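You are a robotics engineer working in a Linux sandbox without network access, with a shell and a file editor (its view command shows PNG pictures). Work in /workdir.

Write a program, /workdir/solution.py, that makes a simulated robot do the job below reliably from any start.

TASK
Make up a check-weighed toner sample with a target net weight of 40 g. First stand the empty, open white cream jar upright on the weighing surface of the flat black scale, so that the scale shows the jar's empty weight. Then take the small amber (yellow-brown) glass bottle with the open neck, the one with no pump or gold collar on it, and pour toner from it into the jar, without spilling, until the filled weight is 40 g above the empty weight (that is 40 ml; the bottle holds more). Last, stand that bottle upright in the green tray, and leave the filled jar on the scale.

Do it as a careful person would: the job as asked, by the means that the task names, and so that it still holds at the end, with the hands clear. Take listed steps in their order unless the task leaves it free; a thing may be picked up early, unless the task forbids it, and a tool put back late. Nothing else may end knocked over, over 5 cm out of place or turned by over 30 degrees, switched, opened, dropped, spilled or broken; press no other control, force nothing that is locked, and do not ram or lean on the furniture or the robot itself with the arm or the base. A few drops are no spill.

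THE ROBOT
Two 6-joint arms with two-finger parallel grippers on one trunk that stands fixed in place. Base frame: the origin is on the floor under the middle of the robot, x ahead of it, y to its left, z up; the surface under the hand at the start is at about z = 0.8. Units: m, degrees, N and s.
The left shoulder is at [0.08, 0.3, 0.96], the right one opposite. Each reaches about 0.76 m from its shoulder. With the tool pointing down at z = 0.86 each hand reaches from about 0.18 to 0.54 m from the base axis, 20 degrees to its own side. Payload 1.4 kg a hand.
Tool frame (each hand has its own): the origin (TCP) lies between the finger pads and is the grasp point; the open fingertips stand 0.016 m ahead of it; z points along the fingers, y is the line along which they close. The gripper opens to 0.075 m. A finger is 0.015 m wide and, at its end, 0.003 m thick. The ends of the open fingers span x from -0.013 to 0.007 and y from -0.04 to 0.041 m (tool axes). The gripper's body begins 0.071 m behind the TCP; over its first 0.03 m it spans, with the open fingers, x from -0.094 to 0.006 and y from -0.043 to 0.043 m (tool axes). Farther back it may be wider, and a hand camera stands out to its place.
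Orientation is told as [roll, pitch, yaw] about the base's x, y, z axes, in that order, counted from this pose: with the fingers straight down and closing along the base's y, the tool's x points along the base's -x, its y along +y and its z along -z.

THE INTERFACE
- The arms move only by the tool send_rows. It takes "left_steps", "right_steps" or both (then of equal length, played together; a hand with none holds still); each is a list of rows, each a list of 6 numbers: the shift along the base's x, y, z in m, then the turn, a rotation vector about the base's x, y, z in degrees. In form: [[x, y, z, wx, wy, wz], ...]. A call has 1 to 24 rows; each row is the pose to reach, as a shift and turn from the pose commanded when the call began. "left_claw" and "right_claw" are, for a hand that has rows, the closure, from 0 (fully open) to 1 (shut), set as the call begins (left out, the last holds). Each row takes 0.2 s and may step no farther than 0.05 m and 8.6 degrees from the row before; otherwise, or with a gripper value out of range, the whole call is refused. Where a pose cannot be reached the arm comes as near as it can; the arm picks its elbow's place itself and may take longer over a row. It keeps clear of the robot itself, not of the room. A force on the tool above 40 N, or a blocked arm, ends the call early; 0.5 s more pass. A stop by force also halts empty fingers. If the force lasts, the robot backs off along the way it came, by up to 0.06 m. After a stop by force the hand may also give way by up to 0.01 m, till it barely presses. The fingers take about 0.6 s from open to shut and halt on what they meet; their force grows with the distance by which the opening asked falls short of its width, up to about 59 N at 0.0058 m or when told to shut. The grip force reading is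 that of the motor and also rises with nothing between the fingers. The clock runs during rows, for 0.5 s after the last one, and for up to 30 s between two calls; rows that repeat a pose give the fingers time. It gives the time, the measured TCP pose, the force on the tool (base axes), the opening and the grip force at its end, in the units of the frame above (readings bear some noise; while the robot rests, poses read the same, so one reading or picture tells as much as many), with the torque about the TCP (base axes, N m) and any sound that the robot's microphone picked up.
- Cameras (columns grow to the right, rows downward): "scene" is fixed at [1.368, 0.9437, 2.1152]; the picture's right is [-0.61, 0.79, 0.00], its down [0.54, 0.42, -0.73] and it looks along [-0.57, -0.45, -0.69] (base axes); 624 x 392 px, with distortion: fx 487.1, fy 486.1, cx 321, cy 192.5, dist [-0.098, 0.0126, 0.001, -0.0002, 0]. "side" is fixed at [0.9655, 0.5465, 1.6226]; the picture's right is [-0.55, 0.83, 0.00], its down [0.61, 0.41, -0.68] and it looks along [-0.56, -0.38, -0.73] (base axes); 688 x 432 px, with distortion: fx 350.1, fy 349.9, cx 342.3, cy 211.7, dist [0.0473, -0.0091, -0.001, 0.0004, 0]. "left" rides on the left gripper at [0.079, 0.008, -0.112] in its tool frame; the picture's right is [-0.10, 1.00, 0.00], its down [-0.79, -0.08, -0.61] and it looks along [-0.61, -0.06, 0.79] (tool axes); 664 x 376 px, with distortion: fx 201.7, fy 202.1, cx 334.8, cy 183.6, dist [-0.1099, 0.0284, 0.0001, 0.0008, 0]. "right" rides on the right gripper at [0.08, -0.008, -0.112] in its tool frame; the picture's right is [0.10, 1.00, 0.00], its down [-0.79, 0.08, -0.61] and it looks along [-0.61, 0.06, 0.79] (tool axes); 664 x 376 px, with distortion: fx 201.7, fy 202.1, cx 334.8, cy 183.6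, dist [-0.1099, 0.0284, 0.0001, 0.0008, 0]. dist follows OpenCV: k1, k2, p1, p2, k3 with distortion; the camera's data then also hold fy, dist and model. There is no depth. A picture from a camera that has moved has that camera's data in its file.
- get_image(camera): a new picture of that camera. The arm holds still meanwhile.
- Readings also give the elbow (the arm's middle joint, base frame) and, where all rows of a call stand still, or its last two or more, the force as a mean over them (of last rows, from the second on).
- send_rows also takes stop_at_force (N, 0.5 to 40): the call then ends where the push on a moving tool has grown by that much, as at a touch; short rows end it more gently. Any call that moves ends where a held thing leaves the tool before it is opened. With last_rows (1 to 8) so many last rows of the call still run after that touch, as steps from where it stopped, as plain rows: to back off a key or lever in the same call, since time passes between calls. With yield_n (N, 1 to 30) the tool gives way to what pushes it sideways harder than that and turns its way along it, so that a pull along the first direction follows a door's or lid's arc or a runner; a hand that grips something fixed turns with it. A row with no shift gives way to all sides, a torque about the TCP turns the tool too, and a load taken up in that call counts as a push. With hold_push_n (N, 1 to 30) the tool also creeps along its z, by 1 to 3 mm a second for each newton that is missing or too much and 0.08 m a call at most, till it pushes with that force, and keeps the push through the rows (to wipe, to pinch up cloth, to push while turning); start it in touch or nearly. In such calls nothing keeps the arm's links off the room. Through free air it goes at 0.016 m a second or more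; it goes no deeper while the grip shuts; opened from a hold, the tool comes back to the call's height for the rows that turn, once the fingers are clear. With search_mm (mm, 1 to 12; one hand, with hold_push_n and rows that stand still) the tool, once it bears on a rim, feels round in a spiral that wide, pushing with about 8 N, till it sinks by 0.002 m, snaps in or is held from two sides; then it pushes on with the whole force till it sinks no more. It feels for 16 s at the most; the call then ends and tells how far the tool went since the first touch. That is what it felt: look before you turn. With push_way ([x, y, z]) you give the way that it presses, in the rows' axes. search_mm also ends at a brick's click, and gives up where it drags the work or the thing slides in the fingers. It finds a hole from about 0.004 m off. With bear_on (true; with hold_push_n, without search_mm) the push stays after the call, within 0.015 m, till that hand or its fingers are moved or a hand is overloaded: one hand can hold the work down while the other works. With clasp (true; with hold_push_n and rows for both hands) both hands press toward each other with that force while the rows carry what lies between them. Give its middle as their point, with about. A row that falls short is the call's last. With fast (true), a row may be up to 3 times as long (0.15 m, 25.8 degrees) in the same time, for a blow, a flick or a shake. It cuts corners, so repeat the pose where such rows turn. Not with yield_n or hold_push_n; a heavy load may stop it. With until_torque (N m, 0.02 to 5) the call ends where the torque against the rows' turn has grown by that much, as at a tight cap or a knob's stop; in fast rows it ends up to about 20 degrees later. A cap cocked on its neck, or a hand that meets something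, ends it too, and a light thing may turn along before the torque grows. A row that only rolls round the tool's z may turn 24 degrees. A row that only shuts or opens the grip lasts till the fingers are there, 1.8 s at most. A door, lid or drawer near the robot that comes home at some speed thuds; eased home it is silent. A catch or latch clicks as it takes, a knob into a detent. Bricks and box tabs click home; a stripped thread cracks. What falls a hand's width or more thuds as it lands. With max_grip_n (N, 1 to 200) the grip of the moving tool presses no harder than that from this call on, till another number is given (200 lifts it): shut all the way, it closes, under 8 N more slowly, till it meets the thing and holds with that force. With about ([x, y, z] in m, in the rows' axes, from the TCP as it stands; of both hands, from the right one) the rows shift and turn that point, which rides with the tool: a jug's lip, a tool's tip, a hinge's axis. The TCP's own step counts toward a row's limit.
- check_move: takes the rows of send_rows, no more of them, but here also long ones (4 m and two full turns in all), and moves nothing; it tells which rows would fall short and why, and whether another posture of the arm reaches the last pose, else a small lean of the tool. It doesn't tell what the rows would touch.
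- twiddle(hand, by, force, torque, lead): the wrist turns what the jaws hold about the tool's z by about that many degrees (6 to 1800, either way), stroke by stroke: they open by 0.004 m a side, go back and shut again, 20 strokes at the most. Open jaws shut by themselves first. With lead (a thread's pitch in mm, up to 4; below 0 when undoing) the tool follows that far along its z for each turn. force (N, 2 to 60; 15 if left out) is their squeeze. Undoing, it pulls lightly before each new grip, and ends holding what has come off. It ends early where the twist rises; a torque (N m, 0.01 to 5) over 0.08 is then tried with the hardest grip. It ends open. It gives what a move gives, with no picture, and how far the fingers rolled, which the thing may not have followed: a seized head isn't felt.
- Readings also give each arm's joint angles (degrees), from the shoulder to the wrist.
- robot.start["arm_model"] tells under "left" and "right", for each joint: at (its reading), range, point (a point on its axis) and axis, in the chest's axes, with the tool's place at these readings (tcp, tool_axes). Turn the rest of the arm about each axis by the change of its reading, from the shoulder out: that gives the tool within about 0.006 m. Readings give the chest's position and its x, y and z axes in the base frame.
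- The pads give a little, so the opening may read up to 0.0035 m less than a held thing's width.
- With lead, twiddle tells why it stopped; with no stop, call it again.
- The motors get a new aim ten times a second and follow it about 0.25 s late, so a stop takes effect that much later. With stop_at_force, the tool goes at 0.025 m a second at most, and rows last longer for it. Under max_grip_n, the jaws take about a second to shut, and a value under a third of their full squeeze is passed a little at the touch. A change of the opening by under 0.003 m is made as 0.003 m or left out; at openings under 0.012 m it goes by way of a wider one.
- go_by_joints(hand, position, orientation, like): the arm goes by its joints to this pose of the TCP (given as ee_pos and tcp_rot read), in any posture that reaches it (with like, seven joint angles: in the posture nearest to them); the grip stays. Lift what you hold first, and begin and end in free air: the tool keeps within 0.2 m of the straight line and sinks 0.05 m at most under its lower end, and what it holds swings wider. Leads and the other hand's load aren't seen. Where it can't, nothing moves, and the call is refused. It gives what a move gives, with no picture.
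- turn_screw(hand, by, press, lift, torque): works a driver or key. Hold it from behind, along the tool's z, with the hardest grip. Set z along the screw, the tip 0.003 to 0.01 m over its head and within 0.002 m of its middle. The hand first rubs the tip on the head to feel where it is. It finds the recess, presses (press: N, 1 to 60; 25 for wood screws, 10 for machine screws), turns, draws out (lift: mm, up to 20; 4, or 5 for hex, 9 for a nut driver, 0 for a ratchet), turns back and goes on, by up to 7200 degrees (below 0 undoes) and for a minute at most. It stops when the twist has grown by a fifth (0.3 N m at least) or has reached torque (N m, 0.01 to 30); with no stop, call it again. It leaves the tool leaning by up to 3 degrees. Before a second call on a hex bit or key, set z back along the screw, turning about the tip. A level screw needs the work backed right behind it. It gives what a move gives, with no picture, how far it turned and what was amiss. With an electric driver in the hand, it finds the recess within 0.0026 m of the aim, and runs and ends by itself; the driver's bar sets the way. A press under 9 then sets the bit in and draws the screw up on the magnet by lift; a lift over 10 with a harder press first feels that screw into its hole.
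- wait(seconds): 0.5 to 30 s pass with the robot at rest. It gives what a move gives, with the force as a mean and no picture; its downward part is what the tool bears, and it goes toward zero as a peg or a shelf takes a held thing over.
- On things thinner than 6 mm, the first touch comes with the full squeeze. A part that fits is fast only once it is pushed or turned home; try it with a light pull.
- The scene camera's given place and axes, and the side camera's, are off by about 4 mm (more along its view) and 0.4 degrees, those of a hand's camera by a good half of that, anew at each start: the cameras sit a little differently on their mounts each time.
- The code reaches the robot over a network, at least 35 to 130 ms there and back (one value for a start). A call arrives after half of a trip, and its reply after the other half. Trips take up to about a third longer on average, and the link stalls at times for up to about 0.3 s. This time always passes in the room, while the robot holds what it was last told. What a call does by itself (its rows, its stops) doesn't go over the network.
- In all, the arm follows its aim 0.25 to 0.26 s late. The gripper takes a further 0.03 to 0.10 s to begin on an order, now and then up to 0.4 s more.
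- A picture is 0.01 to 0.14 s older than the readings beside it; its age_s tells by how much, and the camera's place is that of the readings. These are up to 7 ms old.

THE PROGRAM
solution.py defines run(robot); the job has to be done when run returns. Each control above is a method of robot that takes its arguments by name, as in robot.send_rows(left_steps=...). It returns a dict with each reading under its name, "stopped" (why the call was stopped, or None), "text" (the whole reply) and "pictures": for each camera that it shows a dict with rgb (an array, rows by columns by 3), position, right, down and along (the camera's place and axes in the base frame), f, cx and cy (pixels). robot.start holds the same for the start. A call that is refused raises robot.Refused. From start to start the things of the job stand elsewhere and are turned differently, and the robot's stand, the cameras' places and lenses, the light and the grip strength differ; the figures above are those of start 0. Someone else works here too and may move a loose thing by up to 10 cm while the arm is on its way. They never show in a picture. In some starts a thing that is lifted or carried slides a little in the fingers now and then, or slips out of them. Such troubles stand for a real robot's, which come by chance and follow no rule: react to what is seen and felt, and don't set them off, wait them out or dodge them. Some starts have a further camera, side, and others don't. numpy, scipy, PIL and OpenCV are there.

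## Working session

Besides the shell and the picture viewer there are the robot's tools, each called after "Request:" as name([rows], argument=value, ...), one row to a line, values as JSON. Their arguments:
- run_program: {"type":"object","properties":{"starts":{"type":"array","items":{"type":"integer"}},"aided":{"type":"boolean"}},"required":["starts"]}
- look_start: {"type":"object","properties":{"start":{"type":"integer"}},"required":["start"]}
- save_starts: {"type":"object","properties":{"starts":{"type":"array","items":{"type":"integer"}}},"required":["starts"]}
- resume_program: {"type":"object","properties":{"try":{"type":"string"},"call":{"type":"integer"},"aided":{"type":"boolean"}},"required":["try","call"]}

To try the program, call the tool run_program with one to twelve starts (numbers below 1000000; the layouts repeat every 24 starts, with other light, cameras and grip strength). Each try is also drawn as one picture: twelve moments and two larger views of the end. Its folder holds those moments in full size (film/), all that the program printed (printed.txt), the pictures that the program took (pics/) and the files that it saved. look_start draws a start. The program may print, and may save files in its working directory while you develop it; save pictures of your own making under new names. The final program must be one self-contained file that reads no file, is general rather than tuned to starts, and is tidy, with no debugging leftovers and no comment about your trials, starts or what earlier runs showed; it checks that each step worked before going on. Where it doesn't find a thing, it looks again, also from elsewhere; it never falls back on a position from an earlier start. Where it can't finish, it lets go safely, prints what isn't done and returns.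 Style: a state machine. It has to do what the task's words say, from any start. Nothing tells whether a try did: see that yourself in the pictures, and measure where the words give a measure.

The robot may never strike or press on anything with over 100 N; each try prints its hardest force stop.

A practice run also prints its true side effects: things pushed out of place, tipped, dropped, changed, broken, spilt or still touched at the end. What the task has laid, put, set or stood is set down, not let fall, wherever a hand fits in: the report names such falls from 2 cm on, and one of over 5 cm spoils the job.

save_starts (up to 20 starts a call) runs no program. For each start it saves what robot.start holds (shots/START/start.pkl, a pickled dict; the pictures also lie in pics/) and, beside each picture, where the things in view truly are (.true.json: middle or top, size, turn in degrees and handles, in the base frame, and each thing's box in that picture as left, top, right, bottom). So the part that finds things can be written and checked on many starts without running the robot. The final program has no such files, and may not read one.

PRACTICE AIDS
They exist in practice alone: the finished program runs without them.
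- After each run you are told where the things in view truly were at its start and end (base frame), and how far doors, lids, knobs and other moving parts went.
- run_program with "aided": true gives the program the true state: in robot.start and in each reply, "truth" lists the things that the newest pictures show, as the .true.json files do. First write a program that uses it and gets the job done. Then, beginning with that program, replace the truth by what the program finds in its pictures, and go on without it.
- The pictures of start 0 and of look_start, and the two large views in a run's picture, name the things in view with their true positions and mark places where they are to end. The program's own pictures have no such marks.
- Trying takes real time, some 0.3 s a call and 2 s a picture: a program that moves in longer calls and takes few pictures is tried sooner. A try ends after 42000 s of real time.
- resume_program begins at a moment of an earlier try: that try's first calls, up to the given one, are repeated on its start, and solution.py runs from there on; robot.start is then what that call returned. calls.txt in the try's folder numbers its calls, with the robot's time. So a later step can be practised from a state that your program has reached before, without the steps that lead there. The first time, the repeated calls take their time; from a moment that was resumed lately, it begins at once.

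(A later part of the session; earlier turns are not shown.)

```bash
cd /workdir && cat dev/aid.py dev/log.py; ls runs/017_start59 runs/017_start59/film
```

```text
# ---- dev: truth stands in for finding; pictures are kept ----
TRUTH={}
_run=run
def note_truth(r):
    tr=r.get('truth') or []
    if isinstance(tr,dict): tr=tr.get('things',[])
    TRUTH['last']=tr
    for t in tr:
        n=t['name']
        if n=='check scale':TRUTH[Scale]=Scale(at_height(t['centre'],.8),turn(2,t['yaw']))
        elif n=='green pass tray':TRUTH[Tray]=Tray(at_height(t['top'],.8),turn(2,t['yaw']))
        elif 'centre' in t and 'size' in t:
            kind={'cream jar':Jar,'perfume bottle':Bottle}.get(n)
            if kind is Jar and any(u['name']=='jar lid' and length(np.array(u['centre'][:2])-t['centre'][:2])<.01 for u in tr):kind=None
            if kind is Jar and Jar in TRUTH and length(TRUTH[Jar].foot[:2]-t['centre'][:2])>.13 and t['centre'][1]<TRUTH[Jar].foot[1]+.05:kind=None
            if kind is Bottle and abs(t['foot_top_z'][0]-.804)<.002 and not(Tray in TRUTH and length(TRUTH[Tray].foot[:2]-t['centre'][:2])<.15):kind=None
            if kind:
                TRUTH[kind]=kind(np.array(t['centre'])-kind.HEIGHT/2*UP);TRUTH[kind.NAME]=t
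            else:TRUTH.setdefault('others',{})[tuple(np.round(t['centre'][:2],2))]=t
        elif 'top' in t and 'tray' in n:TRUTH.setdefault('others',{})[n]=t
class Spy:
    def __init__(s,robot):s.r=robot;s.start=robot.start;s.Refused=robot.Refused;note_truth(robot.start)
    def __getattr__(s,n):return getattr(s.r,n)
    def get_image(s,**k):
        r=s.r.get_image(**k);note_truth(r);return r
import inspect
def caller():
    return '/'.join([f.function for f in inspect.stack(0)[2:7] if f.function in dir(Job)+dir(Bench) and f.function!='run'][::-1])
_look,_overview,_track,_read=Bench.look,Bench.overview,Bench.track,Bench.read
def truths():
    return dict(truth=TRUTH['last'],true={k.NAME:(v.foot,v.axes) for k,v in TRUTH.items() if isinstance(k,type)})
def look(s,arm):
    p=_look(s,arm);tag=caller()
    keep(tag,p,hand=arm.hand,joints=arm.joints,error=arm.error,mount=arm.mount,t=s.reading['t'],believed={k.NAME:(v.foot,v.axes) for k,v in s.things.items()},held=[(a.hand,a.grip.NAME,a.held.foot,a.held.axes,a.pose) for a in s.arms if a.grip],**truths())
    for a in s.arms:
        if a.grip and TRUTH.get(a.grip.NAME) in TRUTH['last']:
            t=TRUTH[a.grip.NAME];log('    held err',len(_PICS)-1,((t['centre']-a.held.at(a.grip.HEIGHT/2*UP))*1e3).round(),t['tilt'],round(float(a.held.tilt),1))
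    return p
def overview(s):
    ps=_overview(s)
    for n,p in ps.items():keep(caller(),p,hand=n,t=s.reading['t'],believed={k.NAME:(v.foot,v.axes) for k,v in s.things.items()},**truths())
    return ps
def track(s,kind,*arms):
    th=_track(s,kind,*arms)
    if kind in TRUTH:log('    track err',len(_PICS)-1,((TRUTH[kind].foot-th)*1e3).round(1))
    return th
def read(s,arms):
    v=_read(s,arms);log('    read',v,getattr(read_display,'note',''));return v
Bench.look,Bench.overview,Bench.track,Bench.read=look,overview,track,read
_find,_mapc=Bench.find,Bench.map_clutter
def find(s,kind):
    _find(s,kind);th=s.things[kind]
    log('  FOUND',kind.NAME,len(_PICS)-1,th.foot,round(float(heading_of(th.axes[:,0]))),*((((TRUTH[kind].foot-th.foot)*1e3).round(),round(float(heading_of(TRUTH[kind].axes[:,0])))) if kind in TRUTH else ()))
def map_clutter(s):
    _mapc(s);pickle.dump((s.clutter,{k.NAME:v.pose for k,v in s.things.items()},TRUTH.get('others',{})),open('clutter%d.pkl'%len(_PICS),'wb'))
    if Scale in TRUTH:log('  scale err',((TRUTH[Scale].foot-s.things[Scale].foot)*1e3).round(1))
Bench.find,Bench.map_clutter=find,map_clutter
class Enough(Exception):pass
def run(robot):
    t=_time.time()
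    try:_run(Spy(robot))
    except Enough:print('dry end')
    log('END real',round(_time.time()-t),'cpu',round(_time.process_time()),'pics',len(_PICS))

# ---- dev logging ----
import pickle, time as _time
np.set_printoptions(precision=4,suppress=True,linewidth=200)
_LOG=open('log.txt','w');_PICS=[]
def log(*a):
    print(*a,file=_LOG);_LOG.flush()
def keep(tag,pic,**kw):
    d=dict(tag=tag,img=cv2.imencode('.png',pic.rgb.astype(np.uint8))[1],f=pic.focal[0],fy=pic.focal[1],cx=pic.centre[0],cy=pic.centre[1],dist=pic.dist,position=pic.position,right=pic.axes[:,0],down=pic.axes[:,1],along=pic.axes[:,2],blockers=pic.blockers,**kw)
    _PICS.append(1)
    with open('kept%d.pkl'%(len(_PICS)//80),'ab') as f: pickle.dump(d,f)
runs/017_start59:
calls.txt
clutter29.pkl
clutter35.pkl
clutter60.pkl
clutter69.pkl
film
film.png
kept0.pkl
kept1.pkl
log.txt
pics
printed.txt
solution.py

runs/017_start59/film:
00_0s.png
01_50s.png
02_85s.png
03_125s.png
04_191s.png
05_263s.png
06_373s.png
07_499s.png
08_606s.png
09_753s.png
10_861s.png
11_1058s.png
```

```bash
cd /workdir && grep -n 'STATE\|TROUBLE' runs/017_start59/log.txt | head -50; sed -n '/STATE pick_bottle/,$p' runs/017_start59/log.txt | grep -v 'sight\|  error\|plan view' | head -150 | cut -c1-200
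```

```text
1:STATE clear_view 0.0
8:STATE find_scale 9.2
14:STATE calibrate 14.2
69:STATE find_things 85.1
106:STATE pick_jar 125.4
114:TROUBLE the jar is not seen where it was
115:STATE recover 131.4
119:STATE find_things 137.2
131:STATE pick_jar 145.2
152:STATE place_jar 162.6
179:STATE weigh_empty 186.3
188:STATE pick_bottle 202.8
217:STATE pour 223.4
222:TROUBLE the bottle slipped out of the left hand
223:STATE recover 226.3
228:STATE find_things 233.2
242:STATE pick_bottle 240.6
269:TROUBLE the bottle slipped out of the right hand
270:STATE recover 268.8
276:STATE find_things 279.0
296:STATE pick_bottle 294.3
325:TROUBLE the bottle slipped out of the right hand
326:STATE recover 325.5
332:STATE find_things 335.7
479:TROUBLE the bottle was not found
480:STATE recover 568.7
483:STATE find_things 575.5
636:TROUBLE the bottle was not found
637:STATE recover 809.7
640:STATE find_things 816.4
791:TROUBLE the bottle was not found
792:STATE recover 1051.3
795:STATE find_things 1058.3
STATE pick_bottle 202.8
  plan take the bottle left 0.1 (21, 11, 33) [ -3. -18. 154. -12.  86.  -1.]
   l t=209.7 n=16 p=[0.39   0.3031 0.9089] miss=[-0.6  2.5 -3.9 -0.1 -0.7  0.5] lead=[0. 0. 5.] gap=0.0749 
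  refit bottle 0.49 1.0 [-1.3  0.3 -0.  -0.9 -0.3]
    tint 0.57
    track err 51 [-2.  -4.   0.9]
   l t=211.7 n=6 p=[0.4144 0.3056 0.8734] miss=[ 2.7  0.8 -4.  -0.1 -0.7  0.2] lead=[0. 0. 5.] gap=0.0749 
   l t=212.4 n=1 p=[0.4202 0.3061 0.8727] miss=[-3.1  0.2 -3.3 -0.   0.5  0. ] lead=[3. 1. 1.] gap=0.0749 
   l t=213.2 n=1 p=[0.4195 0.3056 0.8714] miss=[-2.4  0.8 -2.   0.1  0.6 -0. ] lead=[-0.  1. -2.] gap=0.0749 
   l t=214.0 n=1 p=[0.418  0.307  0.8696] miss=[-0.9 -0.7 -0.2  0.   0.3 -0. ] lead=[-3.  2. -4.] gap=0.0749 
  refit bottle 0.52 1.0 [-0.2  0.  -0.  -1.2 -0.2]
    tint 0.59
    track err 52 [-1.8 -4.   1.2]
   l t=215.7 n=5 p=[0.431  0.3079 0.8503] miss=[ 6.6 -1.3  4.9  0.1 -1.  -0. ] lead=[-3.  2. -4.] gap=0.0749 
   l t=216.5 n=1 p=[0.4389 0.3071 0.8566] miss=[-1.2 -0.5 -1.4  0.1  0.2 -0.3] lead=[4. 0. 1.] gap=0.0749 
  refit bottle 0.62 1.0 [-0.1 -2.4  0.  -0.8 -0.1]
    tint 0.56
    track err 53 [-1.7 -1.7  0.8]
   l t=218.4 n=6 p=[0.4704 0.3062 0.8338] miss=[ 0.3 -1.6 -0.6  0.1 -0.  -0.3] lead=[4. 0. 1.] gap=0.0749 
  refit bottle 0.52 1.0 [ 0.4 -0.4 -0.   0.2 -0.2]
    tint 0.6
    track err 54 [-2.1 -1.2 -0.2]
  off centre [-0.0007 -0.002   0.0004]
   l t=219.9 n=2 p=[0.4723 0.3059 0.8341] miss=[-1.6 -1.3 -0.9  0.1  0.1 -0.2] lead=[4. 0. 1.] gap=0.0427 
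  plan rise left 0.0 (33, 21, 114) [ -2.  11. 142. -30.  87.  -0.]
   l t=223.4 n=9 p=[0.4659 0.3061 0.8822] miss=[ 4.7 -1.4  6.1  0.1 -2.2 -0.3] lead=[ 4.  0. 10.] gap=0.0416 
    held err 55 [-14.  -1. -25.] 2 2.2
  refit bottle 0.32 1.0 [-4.3  0.8  3.8 -2.6  0. ]
    tint 0.63
STATE pour 223.4
  plan pour [244.   -0.5  10.    0. ] left 0.7 (12, 5, 77) [ 42.  45.  57.  70.  94. -55.]
  plan beside left 1.5 (33, 29, 114) [ 16.  34.  92.  31.  35. -62.]
  carry [0.471 0.305 0.855] [0.474 0.179 0.854] [0.476 0.061 0.853] 0.855 0
   l t=226.3 n=24 p=[0.474  0.2266 0.8971] miss=[   1.4 -163.3   -9.3   -0.1   -1.2  -60.3] lead=[0. 0. 5.] gap=0.0 stopped in row 9 (left hand): the held thing left the tool; the commanded pose is no
TROUBLE the bottle slipped out of the left hand
STATE recover 226.3
   l t=227.9 n=2 p=[0.4741 0.2271 0.8974] miss=[-0.1 -0.5 -0.3  0.  -0.  -0.1] lead=[0. 0. 0.] gap=0.0749 
  plan rise left 1.07 (43, 94, -11) [  3.   3. 132. -10.  66. -15.]
   l t=229.7 n=6 p=[0.472  0.2272 0.9525] miss=[ 1.9 -0.6 -3.6 -0.  -0.7 -0.1] lead=[ 0.  0. 10.] gap=0.0749 
   l t=233.2 n=14 p=[0.2967 0.5128 1.0221] miss=[-0.   3.6 -4.5  0.1  0.3  0.5] lead=[0. 0. 5.] gap=0.0749 
STATE find_things 233.2
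  guess bottle [0.48 0.25 0.8 ] 0.83
   l t=236.5 n=11 p=[0.431  0.2566 0.9741] miss=[ 0.7 -2.4 -3.9 -0.1 -0.5 -0.4] lead=[0. 0. 5.] gap=0.0749 
  recognise bottle 0.46 [10.  0.  0.]
  refit bottle 0.54 1.0 [-13.4   6.2  -0.1  -1.6  -0.7]
    tint 0.84
   l t=240.6 n=15 p=[0.4421 0.2152 0.9749] miss=[ 0.4  0.1 -5.8  0.3  0.2  0.1] lead=[0. 0. 5.] gap=0.0749 
  recognise bottle 0.49 [ 0. 25.  0.]
  refit bottle 0.41 1.0 [ -5.3 -16.7   0.1  -2.2  -1.2]
    tint 0.83
  FOUND bottle 59 [0.4756 0.2573 0.8   ] -180 [-2. -2. -0.] 0
  scale err [-5.4  1.4  0. ]
STATE pick_bottle 240.6
   l t=248.2 n=12 p=[0.2977 0.5167 1.0177] miss=[-1.  -0.3  0.1  0.2 -0.6 -0.3] lead=[0. 0. 5.] gap=0.0749 
  plan take the bottle right 0.17 (9, 11, 51) [54. 41. 81.  0. 89.  1.]
   r t=253.6 n=24 p=[0.474  0.1353 0.9236] miss=[-48.   55.3 -18.5   1.9  -1.6   7. ] lead=[0. 0. 5.] gap=0.0749 
   r t=254.8 n=3 p=[0.4285 0.1882 0.9097] miss=[-2.1  2.4 -4.8  0.6 -0.5  0.5] lead=[0. 0. 5.] gap=0.0749 
  refit bottle 0.56 1.0 [ 4.2  0.5  0.   2.9 -0.5]
    tint 0.87
    track err 60 [-5.8 -2.8 -2.9]
   r t=256.7 n=6 p=[0.4482 0.2138 0.8789] miss=[-0.4  0.6 -5.7  0.3 -0.4  0.4] lead=[0. 0. 5.] gap=0.0749 
   r t=257.5 n=1 p=[0.4497 0.2166 0.878 ] miss=[-1.9 -2.2 -4.8 -0.5  0.4  0. ] lead=[-0.  1. -1.] gap=0.0749 
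   r t=258.3 n=1 p=[0.4483 0.2148 0.873 ] miss=[-0.5 -0.4  0.2  0.   0.2 -0.1] lead=[-2. -2. -5.] gap=0.0749 
  refit bottle 0.62 1.0 [-0.  -1.7  0.   3.4 -0.2]
    tint 0.92
    track err 61 [-5.8 -1.1 -3.4]
   r t=259.8 n=4 p=[0.4593 0.2281 0.8577] miss=[ 0.8  1.3  2.1  0.2  0.2 -0.1] lead=[-2. -2. -5.] gap=0.0749 
   r t=260.6 n=1 p=[0.4597 0.2288 0.8596] miss=[ 0.4  0.6  0.2  0.1 -0.1  0. ] lead=[-2. -0. -3.] gap=0.0749 
  refit bottle 0.57 1.0 [ 0.  -2.1  0.   3.7 -0.3]
    tint 0.95
    track err 62 [-5.9  1.  -3.7]
   r t=262.6 n=6 p=[0.48   0.2554 0.8371] miss=[-0.1 -1.4  0.6  0.1 -0.1  0. ] lead=[-2. -0. -3.] gap=0.0749 
  refit bottle 0.49 1.0 [ 0.2  0.1 -0.   3.4 -0.1]
    tint 0.97
    track err 63 [-6.1  0.9 -3.4]
  off centre [ 0.0004 -0.0008 -0.001 ]
   r t=264.6 n=2 p=[0.4794 0.2571 0.8371] miss=[ 0.5 -3.1  0.6 -0.1  0.3 -0.2] lead=[-2. -0. -3.] gap=0.043 
  plan rise right 0.05 (10, 25, 60) [53. 66. 46. 11. 88.  0.]
   r t=268.8 n=9 p=[0.4699 0.2426 0.8888] miss=[ 1.7  0.2  4.   1.2 -0.7 -0.3] lead=[-2. -0. 10.] gap=0.0164 stopped in row 9 (right hand): the held thing left the tool; the commanded pose is now the 
TROUBLE the bottle slipped out of the right hand
STATE recover 268.8
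   r t=270.1 n=2 p=[0.4698 0.2427 0.8889] miss=[ 0.1 -0.1 -0.1 -0.  -0.  -0. ] lead=[0. 0. 0.] gap=0.0749 
  plan rise right 1.22 (13, 81, -13) [53. 57. 50. 17. 88.  0.]
   r t=272.2 n=7 p=[0.4539 0.2224 0.9461] miss=[-0.4 -2.1 -1.7  0.4 -0.3 -0.1] lead=[ 0.  0. 10.] gap=0.0749 
   r t=277.7 n=24 p=[ 0.4001 -0.4796  1.0114] miss=[-98.1 -40.5   7.2   3.    5.  -14.3] lead=[0. 0. 5.] gap=0.0749 
   r t=279.0 n=4 p=[ 0.3053 -0.518   1.0236] miss=[-3.4 -1.1 -4.4  0.1  0.2 -0.3] lead=[0. 0. 5.] gap=0.0749 
STATE find_things 279.0
  guess bottle [0.46  0.235 0.8  ] 0.86
   l t=282.7 n=12 p=[0.4141 0.2439 0.9686] miss=[-2.3 -2.6  1.7 -0.3 -1.1 -0.9] lead=[0. 0. 5.] gap=0.0749 
  recognise bottle 0.47 [10. -5.  0.]
  refit bottle 0.43 1.0 [ 0.8  4.8 -0.   0.7  0.5]
    tint 0.78
   l t=286.8 n=15 p=[0.4205 0.2037 0.9689] miss=[ 0.5 -1.7  0.   0.9 -0.5  0. ] lead=[0. 0. 5.] gap=0.0749 
  recognise bottle 0.49 [ 5. 20.  0.]
  refit bottle 0.41 1.0 [ -5.7 -12.3  -0.   -2.5  -1.3]
    tint 0.83
   l t=292.7 n=24 p=[0.4099 0.2788 0.9597] miss=[ 20.9   1.   10.2  -3.6 -13.4 -24.3] lead=[0. 0. 5.] gap=0.0749 
   l t=294.3 n=5 p=[0.4322 0.279  0.9654] miss=[-1.5  0.2  3.1 -0.9 -0.4 -0.6] lead=[0. 0. 5.] gap=0.0749 
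  recognise bottle 0.46 [ -5. -10.   0.]
  refit bottle 0.59 1.0 [ 1.8 13.8  0.  -0.6 -0.4]
    tint 0.85
  FOUND bottle 68 [0.458  0.2408 0.8   ] -180 [-3. -4. -0.] 0
  scale err [-5.4  1.4  0. ]
STATE pick_bottle 294.3
   l t=303.7 n=23 p=[0.2992 0.5151 1.0132] miss=[-2.5  1.3  4.6  0.9 -0.8  0.4] lead=[0. 0. 5.] gap=0.0749 
  plan take the bottle right 0.02 (11, 22, 58) [54. 40. 78. 11. 89.  1.]
   r t=309.3 n=24 p=[0.4537 0.1256 0.9289] miss=[-41.2  53.3 -15.5   1.6  -1.3   6.5] lead=[0. 0. 5.] gap=0.0749 
   r t=310.5 n=3 p=[0.4131 0.1748 0.9213] miss=[-0.1  4.1 -8.   0.  -0.1  0.3] lead=[0. 0. 5.] gap=0.0749 
  refit bottle 0.49 1.0 [ 5.7  0.8  0.   0.9 -0.4]
    tint 0.79
    track err 69 [-8.7 -4.6 -0.9]
   r t=312.5 n=6 p=[0.4324 0.1984 0.8847] miss=[ 2.   2.9 -7.9  0.2 -0.2  0.4] lead=[0. 0. 5.] gap=0.0749 
   r t=313.2 n=1 p=[0.4346 0.2026 0.8779] miss=[-0.2 -1.3 -1.2 -0.   0.1 -0.3] lead=[ 2.  3. -3.] gap=0.0749 
  refit bottle 0.51 1.0 [-1.3 -5.1  0.   3.5 -0.2]
    tint 0.92
    track err 70 [-7.5  0.6 -3.5]
   r t=314.8 n=4 p=[0.4445 0.2159 0.8664] miss=[-0.1 -4.2 -3.2 -0.6  0.6 -0.4] lead=[ 2.  3. -3.] gap=0.0749 
   r t=315.6 n=1 p=[0.446  0.2133 0.8633] miss=[-1.6 -1.6 -0.1 -0.2  0.2 -0.1] lead=[ 2. -1. -6.] gap=0.0749 
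   r t=316.3 n=1 p=[0.4441 0.2115 0.8599] miss=[ 0.3  0.2  3.3  0.4 -0.2 -0.1] lead=[ 0. -3. -6.] gap=0.0749 
   r t=317.1 n=1 p=[0.4439 0.2114 0.8594] miss=[ 0.5  0.3  3.8  0.4 -0.2  0. ] lead=[ 1. -3. -3.] gap=0.0749 
  refit bottle 0.56 1.0 [-0.1 -0.5 -0.   3.7 -0.3]
    tint 0.93
    track err 71 [-7.4  1.  -3.7]
   r t=319.1 n=6 p=[0.4617 0.2359 0.8411] miss=[ 0.7  0.1 -3.4 -0.2  0.3 -0.1] lead=[ 1. -3. -3.] gap=0.0749 
   r t=319.8 n=1 p=[0.4622 0.2353 0.8376] miss=[ 0.2  0.7  0.1 -0.2 -0.1  0.1] lead=[ 1. -3. -6.] gap=0.0749 
  refit bottle 0.49 1.0 [-0.4 -1.3 -0.   4.  -0.3]
    tint 0.94
    track err 72 [-7.   2.3 -4. ]
  off centre [ 0.0001 -0.0002 -0.0007]
   r t=321.7 n=2 p=[0.4627 0.2355 0.838 ] miss=[-0.3  0.5 -0.3  0.  -0.3  0.1] lead=[ 1. -3. -6.] gap=0.043 
  plan rise right 0.03 (12, 25, 67) [53. 63. 49. 18. 88.  0.]
   r t=325.5 n=9 p=[0.453  0.2225 0.8886] miss=[ 1.2  2.3  4.2  1.5 -1.4  0. ] lead=[ 1. -3. 10.] gap=0.0 stopped in row 9 (right hand): the held thing left the tool; the commanded pose is now the mea
TROUBLE the bottle slipped out of the right hand
STATE recover 325.5
   r t=327.1 n=2 p=[0.4531 0.2224 0.8887] miss=[-0.1  0.1 -0.1 -0.   0.   0. ] lead=[0. 0. 0.] gap=0.0749 
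  plan rise right 0.7 (13, 87, -3) [53. 56. 50. 26. 88.  0.]
   r t=328.9 n=6 p=[0.4392 0.2033 0.9381] miss=[-0.6 -0.6 -0.5  0.6 -0.4 -0. ] lead=[ 0.  0. 10.] gap=0.0749 
   r t=334.3 n=24 p=[ 0.3971 -0.48    1.0136] miss=[-95.1 -40.1   5.1   2.8   4.3 -14.2] lead=[0. 0. 5.] gap=0.0749 
   r t=335.7 n=4 p=[ 0.3047 -0.5213  1.0225] miss=[-2.8  2.2 -3.3 -0.  -0.  -0.1] lead=[0. 0. 5.] gap=0.0749 
STATE find_things 335.7
  guess bottle [ 0.595 -0.145  0.8  ] 0.54
   r t=340.1 n=16 p=[ 0.5451 -0.1593  0.98  ] miss=[ 1.8  3.4 -9.8  0.1  0.   0.3] lead=[0. 0. 5.] gap=0.0749 
  recognise bottle 0.09 [  0. -10.   0.]
   r t=343.7 n=13 p=[ 0.6056 -0.1979  0.9846] miss=[ 0.4 -0.2 -9.7  0.3  0.5  0.3] lead=[0. 0. 5.] gap=0.0749 
  recognise bottle 0.45 [-20. -50.   0.]
  refit bottle 0.25 1.0 [ 6.4  3.7  0.3 -1.7 -1.2]
    tint 0.54
   r t=349.6 n=24 p=[ 0.5483 -0.1285  0.968 ] miss=[-1.2  1.   1.6 -0.1 -0.7 -0.3] lead=[0. 0. 5.] gap=0.0749 
  recognise bottle -0.0 [-445. -605.    0.]
  guess bottle [0.41  0.185 0.8  ] 0.09
```

```bash
cd /workdir && grep -n '' runs/017_start59/calls.txt | awk -F'[ ]+' '1' | grep -E ' (32[0-9]|26[4-9]|27[0-2])\.[0-9]' | cut -c1-220 | head -30; head -5 runs/017_start59/calls.txt | cut -c1-200; grep -h -B3 'slipped out' runs/01[5-7]_*/log.txt | grep 't=' | grep -i 'left the tool\|gap=0.0[0-2]' | cut -c1-190
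```

```text
202:202 264.6 s send_rows
203:203 265.7 s wait
204:204 268.8 s send_rows
205:205 270.1 s send_rows
206:206 272.2 s send_rows
207:207 272.3 s check_move
239:239 321.7 s send_rows
240:240 322.7 s wait
241:241 325.5 s send_rows
242:242 327.1 s send_rows
243:243 328.9 s send_rows
244:244 329.0 s check_move
1 0.1 s get_image
2 0.1 s get_image
3 1.9 s send_rows
4 2.0 s check_move
5 4.6 s send_rows
   l t=235.5 n=9 p=[0.3641 0.3896 0.9033] miss=[ 2.7  0.2  2.2  0.2 -0.5  0.3] lead=[-2.  0. 10.] gap=0.0 stopped in row 8 (left hand): the held thing left the tool; the commanded pose is no
   l t=169.5 n=10 p=[ 0.3887 -0.1463  0.8832] miss=[-3.1  0.3 10.5 -0.9 -0.4  0.3] lead=[ 4.  0. 10.] gap=0.033 stopped in row 9 (left hand): the held thing left the tool; the commanded pose
   l t=148.4 n=15 p=[ 0.4729 -0.001   0.9008] miss=[36.4 96.5  4.8 -0.5 -0.9 11.5] lead=[0. 0. 5.] gap=0.0252 stopped in row 10 (left hand): the held thing left the tool; the commanded pose 
   l t=192.5 n=9 p=[0.5068 0.0917 0.9048] miss=[-0.4  2.1  1.7 -0.3 -0.4  0.4] lead=[0. 0. 5.] gap=0.0288 stopped in row 9 (left hand): the held thing left the tool; the commanded pose is no
   l t=254.1 n=24 p=[0.5101 0.2912 0.9773] miss=[ -26.9 -251.2  -63.6  -26.8   38.2   13.8] lead=[0. 0. 5.] gap=0.0 stopped in row 10 (left hand): the held thing left the tool; the commanded
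   l t=170.2 n=11 p=[ 0.3603 -0.1506  0.9036] miss=[61.7 90.7 16.4  1.1  0.9 11.5] lead=[0. 0. 5.] gap=0.0337 stopped in row 5 (left hand): the held thing left the tool; the commanded pose i
   l t=142.9 n=9 p=[ 0.3106 -0.1198  0.8908] miss=[-0.1  1.   2.8 -0.6 -0.6  0.3] lead=[ 3. -3. 10.] gap=0.0434 stopped in row 9 (left hand): the held thing left the tool; the commanded pose
   l t=226.3 n=24 p=[0.474  0.2266 0.8971] miss=[   1.4 -163.3   -9.3   -0.1   -1.2  -60.3] lead=[0. 0. 5.] gap=0.0 stopped in row 9 (left hand): the held thing left the tool; the commanded 
   r t=268.8 n=9 p=[0.4699 0.2426 0.8888] miss=[ 1.7  0.2  4.   1.2 -0.7 -0.3] lead=[-2. -0. 10.] gap=0.0164 stopped in row 9 (right hand): the held thing left the tool; the commanded pose i
   r t=325.5 n=9 p=[0.453  0.2225 0.8886] miss=[ 1.2  2.3  4.2  1.5 -1.4  0. ] lead=[ 1. -3. 10.] gap=0.0 stopped in row 9 (right hand): the held thing left the tool; the commanded pose is n
   r t=226.3 n=9 p=[0.3529 0.2959 0.8883] miss=[ 0.2  1.8  6.   1.9 -0.9  0. ] lead=[-0. -0. 10.] gap=0.0162 stopped in row 9 (right hand): the held thing left the tool; the commanded pose i
   r t=271.1 n=9 p=[0.3526 0.2924 0.8933] miss=[-0.5 -0.3  1.5  1.1 -0.6  0.1] lead=[-1.  0. 10.] gap=0.0 stopped in row 9 (right hand): the held thing left the tool; the commanded pose is n
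```

```bash
cd /workdir && grep -n 'STATE\|TROUBLE' runs/017_start70/log.txt | head -70; tac runs/017_start70/log.txt | sed '/STATE pour/q' | tac | grep -v 'sight\|  error' | head -90 | cut -c1-260
```

```text
1:STATE clear_view 0.0
8:STATE find_scale 8.9
14:STATE calibrate 13.9
74:STATE find_things 96.2
114:STATE pick_jar 142.6
139:STATE place_jar 162.8
163:STATE weigh_empty 181.7
172:STATE pick_bottle 198.2
199:TROUBLE the bottle slipped out of the right hand
200:STATE recover 226.3
206:STATE find_things 237.1
222:STATE pick_bottle 250.6
248:TROUBLE the bottle slipped out of the right hand
249:STATE recover 271.1
255:STATE find_things 282.3
269:STATE pick_bottle 289.8
298:STATE pour 317.4
346:TROUBLE the display could not be read
347:STATE recover 351.8
352:TROUBLE the left arm was stopped on its way
353:STATE recover 354.6
356:TROUBLE the left arm was stopped on its way
357:STATE recover 355.4
360:TROUBLE the left arm was stopped on its way
361:STATE recover 356.1
364:TROUBLE the left arm was stopped on its way
365:STATE recover 356.9
368:TROUBLE the left arm was stopped on its way
369:STATE recover 357.7
372:TROUBLE the left arm was stopped on its way
373:STATE recover 358.5
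376:TROUBLE the left arm was stopped on its way
377:STATE recover 359.3
380:TROUBLE the left arm was stopped on its way
381:STATE recover 360.1
384:TROUBLE the left arm was stopped on its way
385:STATE recover 360.9
388:TROUBLE the left arm was stopped on its way
389:STATE recover 361.7
392:TROUBLE the left arm was stopped on its way
393:STATE recover 362.5
396:TROUBLE the left arm was stopped on its way
397:STATE recover 363.2
400:TROUBLE the left arm was stopped on its way
401:STATE recover 364.1
404:TROUBLE the left arm was stopped on its way
405:STATE recover 364.8
408:TROUBLE the left arm was stopped on its way
409:STATE recover 365.6
412:TROUBLE the left arm was stopped on its way
413:STATE recover 366.4
416:TROUBLE the left arm was stopped on its way
417:STATE recover 367.2
420:TROUBLE the left arm was stopped on its way
421:STATE recover 368.0
424:TROUBLE the left arm was stopped on its way
425:STATE recover 368.8
STATE pour 317.4
  plan pour [300.   0.  20.   0.] right 0.4 (20, 4, 105) [ 38.  45.  59.  60. 101.  85.]
  plan beside right 1.32 (18, 28, 125) [ 59.  57.  57.  53. 158.  73.]
  carry [0.342 0.269 0.86 ] [0.394 0.168 0.856] [0.445 0.072 0.853] 0.86 12
   r t=323.4 n=24 p=[0.4403 0.0733 0.885 ] miss=[ 5.5 -2.3 -1.1 -0.3 -1.7 -0.8] lead=[0. 0. 5.] gap=0.0411 
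    held err 66 [-13.   5.  -0.] 12 1.7
  refit bottle 0.37 0.95 [-8.2  0.2 -5.2 -8.9  0. ]
    tint 0.83
  carry [0.445 0.072 0.853] [0.444 0.065 0.872] [0.452 0.058 0.895] 0.895 58
   r t=327.6 n=17 p=[0.4605 0.0318 0.8991] miss=[ 5.6  3.6 11.3  1.8 -1.8 -0.4] lead=[0. 0. 5.] gap=0.0401 
    held err 69 [-12.   4.  14.] 46 57.4
    held err 70 [-12.   4.  14.] 46 57.4
  confirm scale [1. 1. 0.] 0.89 0.89
    held err 71 [-12.   4.  14.] 46 57.4
  plan view left 1.11 (61, 26, 117) [ 58.  26. 107.  27. 104. -34.]
  route lacks 0.003662530073652661
   l t=335.8 n=24 p=[0.2695 0.153  1.0456] miss=[  45.9 -172.  -179.7   24.7    6.2  -23.4] lead=[0. 0. 5.] gap=0.075 
   l t=338.6 n=11 p=[ 0.3096 -0.0224  0.8622] miss=[ 0.8 -2.9 -4.4  0.2  0.2  0.5] lead=[0. 0. 5.] gap=0.075 
    held err 72 [-12.   4.  14.] 46 57.4
  lacks H 0.18 0.67 0.71
    held err 73 [-12.   4.  14.] 46 57.4
    read 40 (40, 0.97, 0.88, 0.0, 9)
    held err 74 [-12.   4.  14.] 46 57.4
  refit jar 0.91 0.69 [-0.7  0.4  0.   0.8  0.3]
    track err 74 [-1.7 -1.3 -0.8]
    held err 75 [-12.   4.  14.] 46 57.4
    read 40 (40, 0.97, 0.88, 0.0, 9)
    held err 76 [-12.   4.  14.] 46 57.4
    read 40 (40, 0.97, 0.91, 0.0, 9)
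    held err 77 [-12.   4.  14.] 46 57.4
  refit bottle 0.44 1.0 [ -5.4  -0.5   1.1 -12.8   0. ]
    tint 0.78
   r t=343.3 n=3 p=[0.4711 0.0356 0.9025] miss=[  0.5  -2.7 -13.2   0.5  -1.   -0.3] lead=[ 5.  3. 15.] gap=0.0401 
   r t=344.1 n=1 p=[0.4741 0.0353 0.8947] miss=[-2.6 -2.5 -5.2 -0.5  0.6 -0.1] lead=[5. 1. 3.] gap=0.0401 
   r t=344.9 n=1 p=[0.474  0.0351 0.8942] miss=[-2.5 -2.4 -4.7 -0.6  0.8 -0.1] lead=[ 3. -2. -2.] gap=0.0401 
   r t=345.6 n=1 p=[0.4736 0.0351 0.8938] miss=[-2.1 -2.4 -4.3 -0.7  0.7 -0.1] lead=[ 0. -4. -7.] gap=0.0401 
    held err 78 [-7.  2.  9.] 46 58.1
    held err 79 [-7.  2.  9.] 46 58.1
    read None (187, 0.64, 0.44, 0.0, 15)
    held err 80 [-7.  2.  9.] 46 58.1
    held err 81 [-7.  2.  9.] 46 58.1
    read None (101, 0.7, 0.63, 0.0, 15)
    held err 82 [-7.  2.  9.] 46 58.1
    held err 83 [-7.  2.  9.] 46 58.1
    read None (190, 0.65, 0.7, 0.0, 8)
   r t=351.8 n=2 p=[0.4669 0.028  0.8965] miss=[ 4.6  4.7  7.8  0.9 -1.2 -0.1] lead=[ 0. -4. -7.] gap=0.0401 
TROUBLE the display could not be read
STATE recover 351.8
  plan rise left 0.0 (48, 9, 126) [ 58.  24. 104.  32. 104. -34.]
   l t=353.8 n=7 p=[ 0.3118 -0.0239  0.9177] miss=[-1.4 -1.4 -0.1 -0.3 -0.1  0.6] lead=[ 0.  0. 10.] gap=0.075 
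  plan rise left 0.03 (40, 1, 135) [ 58.  20.  97.  43. 104. -34.]
   l t=354.6 n=5 p=[ 0.3118 -0.0239  0.9177] miss=[-1.5 -1.2 38.8 -0.3 -0.1  0.6] lead=[ 0.  0. 10.] gap=0.075  row 1 (row 1: the arm would meet the other arm; short by 0.004 m and 0.0 degrees)
TROUBLE the left arm was stopped on its way
STATE recover 354.6
  plan rise left 0.03 (40, 1, 135) [ 58.  20.  97.  43. 104. -35.]
   l t=355.4 n=5 p=[ 0.3118 -0.0239  0.9177] miss=[-0.2  0.3 38.8  0.   0.   0. ] lead=[ 0.  0. 10.] gap=0.075  row 1 (row 1: the arm would meet the other arm; short by 0.006 m and 0.0 degrees)
TROUBLE the left arm was stopped on its way
STATE recover 355.4
  plan rise left 0.03 (40, 1, 135) [ 58.  20.  97.  43. 104. -35.]
   l t=356.1 n=5 p=[ 0.3118 -0.0239  0.9177] miss=[-0.2  0.3 38.8  0.   0.   0. ] lead=[ 0.  0. 10.] gap=0.075  row 1 (row 1: the arm would meet the other arm; short by 0.007 m and 0.0 degrees)
TROUBLE the left arm was stopped on its way
STATE recover 356.1
  plan rise left 0.03 (40, 1, 135) [ 58.  20.  97.  43. 104. -35.]
   l t=356.9 n=5 p=[ 0.3118 -0.0239  0.9177] miss=[-0.2  0.3 38.8  0.   0.   0. ] lead=[ 0.  0. 10.] gap=0.075  row 1 (row 1: the arm would meet the other arm; short by 0.006 m and 0.0 degrees)
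TROUBLE the left arm was stopped on its way
STATE recover 356.9
  plan rise left 0.03 (40, 1, 135) [ 58.  20.  97.  43. 104. -35.]
   l t=357.7 n=5 p=[ 0.3118 -0.0239  0.9177] miss=[-0.2  0.3 38.8  0.   0.   0. ] lead=[ 0.  0. 10.] gap=0.075  row 1 (row 1: the arm would meet the other arm; short by 0.006 m and 0.0 degrees)
TROUBLE the left arm was stopped on its way
STATE recover 357.7
  plan rise left 0.03 (40, 1, 135) [ 58.  20.  97.  43. 104. -35.]
   l t=358.5 n=5 p=[ 0.3118 -0.0239  0.9177] miss=[-0.2  0.3 38.8  0.   0.   0. ] lead=[ 0.  0. 10.] gap=0.075  row 1 (row 1: the arm would meet the other arm; short by 0.007 m and 0.0 degrees)
TROUBLE the left arm was stopped on its way
STATE recover 358.5
  plan rise left 0.03 (40, 1, 135) [ 58.  20.  97.  43. 104. -35.]
   l t=359.3 n=5 p=[ 0.3118 -0.0239  0.9177] miss=[-0.2  0.3 38.8  0.   0.   0. ] lead=[ 0.  0. 10.] gap=0.075  row 1 (row 1: the arm would meet the other arm; short by 0.006 m and 0.0 degrees)
TROUBLE the left arm was stopped on its way
STATE recover 359.3
  plan rise left 0.03 (40, 1, 135) [ 58.  20.  97.  43. 104. -35.]
   l t=360.1 n=5 p=[ 0.3118 -0.0239  0.9177] miss=[-0.2  0.3 38.8  0.   0.   0. ] lead=[ 0.  0. 10.] gap=0.075  row 1 (row 1: the arm would meet the other arm; short by 0.006 m and 0.0 degrees)
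TROUBLE the left arm was stopped on its way
STATE recover 360.1
  plan rise left 0.03 (40, 1, 135) [ 58.  20.  97.  43. 104. -35.]
   l t=360.9 n=5 p=[ 0.3118 -0.0239  0.9177] miss=[-0.2  0.3 38.8  0.   0.   0. ] lead=[ 0.  0. 10.] gap=0.075  row 1 (row 1: the arm would meet the other arm; short by 0.006 m and 0.0 degrees)
TROUBLE the left arm was stopped on its way
STATE recover 360.9
  plan rise left 0.03 (40, 1, 135) [ 58.  20.  97.  43. 104. -35.]
   l t=361.7 n=5 p=[ 0.3119 -0.0239  0.9177] miss=[-0.3  0.3 38.8  0.   0.   0. ] lead=[ 0.  0. 10.] gap=0.075  row 1 (row 1: the arm would meet the other arm; short by 0.007 m and 0.0 degrees)
TROUBLE the left arm was stopped on its way
STATE recover 361.7
```

```bash
cd /workdir && cat src/60_finding.py src/35_display.py
```

```text
# ----------------------------------------------------------------------------
# Finding things in pictures
# ----------------------------------------------------------------------------

YAWS = np.arange(-180.0, 0.0, 5.0)
KERNEL = CELL * np.stack([*np.mgrid[-40:41, -40:41], np.zeros((81, 81))], -1)


def is_seen(picture, thing, fit):
    """Whether a fit has found the thing. Glass has faint edges, so the bottle is
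    also told by its tint, wherever what lies behind it is not amber too."""
    if fit.visible < 0.35 or not isinstance(thing, Bottle):
        return fit.visible >= 0.35 and fit.support > 0.5
    outline = thing.outline(picture.position)
    pixels, normals = outline.seen_in(picture)
    reach = 0.0035 / picture.pixel_size(thing.foot) * normals
    inside, behind = picture.sample("amber", np.array([pixels - reach, pixels + reach]), 1.4)
    tint = np.where(behind < 0.28, np.tanh((inside - behind) / 0.1), 0.3)[picture.shows(outline.points)]
    log('    tint', tint.mean().round(2))  #DEV
    is_seen.tint = tint.mean()  #DEV
    return tint.mean() > 0.55 and fit.support > 0.37


def fit_thing(picture, moved, sigma, swell):
    """The values that put the thing moved(values) on its edges in a picture, or None where
    it is not seen. Its edges may all show about `swell` inside or outside the true outline."""
    expected = moved(np.zeros(len(sigma)))

    def model(values):
        outline = moved(values[:-1]).outline(picture.position, expected)
        outline.points += values[-1] * outline.outward
        return picture, outline

    fit = fit_outline(model, [*sigma, swell], expected.PLANES, softness=1.3)
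    log('  refit', expected.NAME, round(fit.support, 2), round(fit.visible, 2), (fit.values * [1e3, 1e3, 1, 1e3, 1e3]).round(1))  #DEV
    fit_thing.fit = fit  #DEV
    return fit.values[:-1] if is_seen(picture, moved(fit.values[:-1]), fit) else None


def refit(picture, thing):
    """Where a standing thing appears to be in a picture, or None."""
    values = fit_thing(picture, lambda values: thing.slid(*values), [0.007, 0.007, 1.5, 0.002],
                       0.5 * picture.pixel_size(thing.foot))
    return None if values is None else thing.slid(*values)


def refit_grip(picture, grip, pose):
    """How a held vessel has slid and turned between the fingers in a picture, or None."""
    closing = np.array([0.0, 1.0, 0.0])
    level = unit(np.cross(closing, UP @ pose[1]))
    down = np.cross(closing, level)

    def slipped(across, aside, angle, sunk):
        return grip.carried_by(across * level + aside * closing + (sunk + 0.006) * down, turn(1, angle))

    values = fit_thing(picture, lambda values: slipped(*values).carried_by(*pose),
                       [0.003, 0.0015, 3.0, 0.008], 0.0001)
    return None if values is None else slipped(*values)


def laid_flat(picture, name, points):
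    """One of a picture's planes laid over the map, and where the picture shows the map."""
    return picture.sample(name, picture.project(points), 1.0), picture.shows(points).astype(np.float32)


def correlate(plane, kernel):
    return cv2.filter2D(plane, -1, kernel.astype(np.float32), borderType=cv2.BORDER_CONSTANT)


def scale_evidence(picture, ground):
    """The edges of a dark slab of the scale's size, with a light window toward the robot."""
    light, shown = laid_flat(picture, "light", ground + 0.8 * Scale.HEIGHT * UP)
    slope = np.array(np.gradient(cv2.GaussianBlur(light, (0, 0), 1.0)))
    planes = [*(shown * slope / (np.hypot(*slope) + 0.012)), shown]
    layers = []
    for yaw in YAWS:
        edges, kernel = Scale(np.zeros(3), turn(2, yaw)).outline(UP), np.zeros(KERNEL.shape)
        x, y, _ = np.round(edges.points / CELL).astype(int).T + len(KERNEL) // 2
        np.add.at(kernel, (x, y), (edges.polarity[:, None] * edges.outward - 0.4 * UP) / len(x))
        layers.append(sum(correlate(plane, kernel[..., i]) for i, plane in enumerate(planes)))
    return np.array(layers)


def tray_evidence(picture, ground):
    """A green patch of the tray's size."""
    green, shown = laid_flat(picture, "green", ground + Tray.HEIGHT / 2 * UP)
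    plane = shown * (np.clip(green / 0.08 - 0.7, 0.0, 1.0) - 0.5)
    layers = []
    for yaw in YAWS:
        outside = block_distance(KERNEL @ turn(2, yaw), Tray.SIZE, 0.016, 1.0)
        kernel = np.clip(0.5 - outside / 0.06, 0.0, 1.0)
        layers.append(correlate(plane, kernel / kernel.sum()))
    return np.array(layers)


def jar_evidence(picture, ground):
    """A light, colourless rim round a darker mouth."""
    top, ways = ground + Jar.HEIGHT * UP, toward(np.arange(0, 360, 20))[:, None, None]
    rings = [picture.project(top + radius * ways) for radius in (0.021, 0.0285, 0.037)]
    mouth, rim, beyond = [picture.sample("light", ring, 1.0) for ring in rings]
    vivid, green = [picture.sample(name, rings[1], 1.0).mean(0) for name in ("vivid", "green")]
    ridge = (np.tanh((rim - mouth) / 0.04) + 0.3 * np.tanh((rim - beyond) / 0.04)).mean(0)
    return [picture.shows(top) * np.maximum(ridge - vivid - 6 * np.maximum(green, 0.0) - 0.6, -0.25)]


def bottle_evidence(picture, ground):
    """A body and neck that are more amber than what lies beside them, but not gold, red or green."""
    aside, score = unit(np.cross(UP, picture.position - ground)), 0.0
    for height, radius in ((0.012, 0.032), (0.03, 0.032), (0.05, 0.032), (0.075, 0.024)):
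        pixels = picture.project(ground + height * UP + np.multiply.outer([0.0, -radius, radius], aside))
        amber, green = [picture.sample(name, pixels, 1.4) for name in ("amber", "green")]
        off_hue = np.abs(green[0] + 0.55 * amber[0] - 0.8 * np.maximum(green[1:].min(0), 0.0))
        score += np.tanh((amber[0] - np.maximum(amber[1:].max(0), 0.0)) / 0.2)
        score -= 3 * np.maximum(amber[0] - 0.6, 0.0) + 4 * np.maximum(off_hue - 0.08, 0.0)
    return [picture.shows(ground + 0.03 * UP) * np.maximum(score / 4 - 0.45, -0.25)]


EVIDENCE = {Scale: scale_evidence, Tray: tray_evidence, Jar: jar_evidence, Bottle: bottle_evidence}


class Search:
    """Sums up what pictures say for and against each place and yaw of a thing.
    A place that no picture has shown stays near 0, and so comes up when nothing better is left."""

    def __init__(self, kind, ground, expected):
        self.kind, self.ground = kind, ground
        reach = length(np.abs(ground[..., :2]) - [0.06, 0.3])
        self.score = np.where(reach < 0.72 + np.max(kind.SIZE) / 2, -0.3 * length(ground - expected), -np.inf)[None]

    def add(self, picture):
        evidence = np.array(EVIDENCE[self.kind](picture, self.ground), np.float32)
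        nearby = np.array([cv2.dilate(layer, np.ones((7, 7))) for layer in evidence])
        steepness = np.clip(unit(picture.position - self.ground)[..., 2] / 0.2 - 1.5, 0.0, 1.0)
        self.score = self.score + steepness * (evidence + nearby) / 2

    def best(self):
        layer, *cell = np.unravel_index(self.score.argmax(), self.score.shape)
        return self.kind(self.ground[tuple(cell)], turn(2, YAWS[layer]))

    def score_near(self, thing):
        return self.score[:, length(self.ground - thing.foot) < 0.02].max()

    def doubt(self, thing):
        self.score = self.score - 0.4 * np.exp(-(length(self.ground - thing.foot) / 0.06) ** 4)


def recognise(picture, guess, ground):
    """The thing, if a close picture shows it near the guess."""
    kind = type(guess)
    evidence = np.array(EVIDENCE[kind](picture, ground)) * (length(ground - guess.foot) < 0.07)
    layer, *cell = np.unravel_index(evidence.argmax(), evidence.shape)
    log('  recognise', kind.NAME, round(float(evidence.max()), 2), ((ground[tuple(cell)] - guess.foot) * 1e3).round())  #DEV
    return kind(ground[tuple(cell)], turn(2, YAWS[layer])) if evidence.max() > 0.1 else None


def clutter_map(pictures, things):
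    """Each cell's distance from the nearest place where something unknown may stand:
    one over which the pictures show neither the bare, grey bench nor a known thing."""
    probes, bare, shown = MAP + 0.03 * UP, 0.0, 0.0
    for picture in pictures:
        pixels, visible = picture.project(probes), picture.shows(probes)
        plain = (picture.sample("vivid", pixels, 1.0) < 0.2) & (picture.sample("light", pixels, 1.0) > 0.62)
        for point in np.linspace(probes, probes - 0.05 * unit(picture.position - probes), 4):
            for thing in things:
                plain |= thing.covers(point, 0.008) & (point[..., 2] < thing.foot[2] + thing.HEIGHT + 0.005)
        bare, shown = bare + (plain & visible), shown + visible
    cluttered = bare <= 0.3 * shown
    for thing in things:
        cluttered &= ~thing.covers(MAP, 0.015)
    cluttered = cv2.morphologyEx(cluttered.astype(np.uint8), cv2.MORPH_OPEN, np.ones((3, 3)))
    return CELL * cv2.distanceTransform(1 - cluttered, cv2.DIST_L2, 5)


# ----------------------------------------------------------------------------
# Reading the scale's display
# ----------------------------------------------------------------------------

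DOT = 0.0005
GLYPH_WIDTH, GLYPH_HEIGHT, BASELINE, SPACE, TEXT_WIDTH = 23, 40, 32, 14, 108
# Each glyph as one stroke of a broad pen, in dots from the left end of its baseline.
GLYPHS = {
    "0": "10,27 6,25 4,22 3,14 4,6 7,2 10,1 14,2 16,3 18,8 18,20 16,25 14,26 10,27",
    "1": "4,23 12,27 12,2 4,1 19,2",
    "2": "4,23 7,26 11,27 17,25 18,22 18,18 7,8 2,2 19,2",
    "3": "3,23 7,26 12,27 18,24 17,17 10,14 14,14 19,8 18,3 12,1 6,2 3,5",
    "4": "15,1 15,27 12,25 0,9 2,7 20,7",
    "5": "17,26 5,27 3,15 11,16 16,15 19,11 18,5 15,2 9,1 2,4",
    "6": "17,24 15,26 8,26 5,24 2,16 4,5 7,2 13,1 18,5 18,13 14,15 10,16 2,12",
    "7": "2,26 18,26 13,16 9,9 7,1",
    "8": "7,15 3,20 3,24 9,27 14,26 18,23 16,18 14,14 7,15 2,9 3,3 9,1 14,1 18,5 18,10 14,14",
    "9": "4,4 8,1 14,2 17,5 19,10 18,22 15,26 8,27 3,22 4,14 8,12 12,12 19,15",
    "g": "19,20 19,-2 16,-7 11,-8 3,-6 11,-8 16,-7 19,-2 18,9 17,2 7,2 3,5 3,14 5,19 11,20 19,16",
}


@functools.cache
def drawn(glyph):
    if glyph == " ":
        return np.zeros((GLYPH_HEIGHT, SPACE), np.float32)
    stroke = np.array([point.split(",") for point in GLYPHS[glyph].split()], int)
    ink = np.zeros((4 * GLYPH_HEIGHT, 4 * GLYPH_WIDTH), np.uint8)
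    cv2.polylines(ink, [np.int32(4 * (stroke * [1, -1] + [0, BASELINE]))], False, 1, 20)
    return cv2.resize(ink.astype(np.float32), None, fx=0.25, fy=0.25, interpolation=cv2.INTER_AREA)


def lettering(grams, smear):
    """How the middle of the display looks when it shows these grams."""
    ink = np.hstack([drawn(glyph) for glyph in f"{grams} g"])
    margin = (TEXT_WIDTH - ink.shape[1]) / 2
    ink = np.pad(ink, ((0, 0), (math.floor(margin), math.ceil(margin))))
    return -cv2.filter2D(ink, -1, smear / smear.sum(), borderType=cv2.BORDER_CONSTANT)[2:-4]


def likeness(image, pattern):
    return cv2.matchTemplate(image, pattern, cv2.TM_CCOEFF_NORMED).max()


def read_display(picture, scale):
    """The grams that the display shows, or None where the picture leaves any doubt."""
    display, eye = scale.display, picture.position
    if picture.pixel_size(display.foot) > 0.002 or not picture.shows(display.at(display.TEXT)).all():
        return None
    fit = fit_outline(lambda values: (picture, display.slid(*values).outline(eye)), [0.004, 0.004, 1.0, 0.002])
    x, y = np.meshgrid(np.arange(-57, 58) + 0.5, np.arange(24, -16, -1) - 0.5)
    pixels = picture.project(display.slid(*fit.values).at(np.stack([x, y, 0 * x], -1) * DOT))
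    face = cv2.remap(picture.rgb.mean(2), pixels.astype(np.float32), None, cv2.INTER_CUBIC)
    spread = ((pixels[8:33, 45:70] - pixels[20, 57]) ** 2).sum(-1)
    smears = [np.exp(-0.5 * spread / blur ** 2) for blur in (0.7, 0.4, 0.5, 0.6, 0.8, 0.95, 1.1)]

    shortlist = sorted(range(200), key=lambda grams: -likeness(face, lettering(grams, smears[0])))[:10]
    smear = max(smears, key=lambda smear: likeness(face, lettering(shortlist[0], smear)))
    patterns = [lettering(grams, smear) for grams in shortlist]
    scores = np.array([likeness(face, pattern) for pattern in patterns])
    best, *rivals = np.argsort(-scores)
    # The lead over a rival is 1 for a perfect picture of the best, and 0 halfway between the two.
    lead = min((scores[best] - scores[i]) / (1 - likeness(patterns[best], patterns[i])) for i in rivals)
    read_display.note = (shortlist[best], round(float(scores[best]), 2), round(float(lead), 2), round(float(max(smear[0].max(), smear[:, 0].max())), 3), round(float(smear.sum())))  #DEV
    sharp = max(smear[0].max(), smear[:, 0].max()) < 0.1
    return shortlist[best] if sharp and scores[best] > 0.85 and lead > 0.25 else None
```

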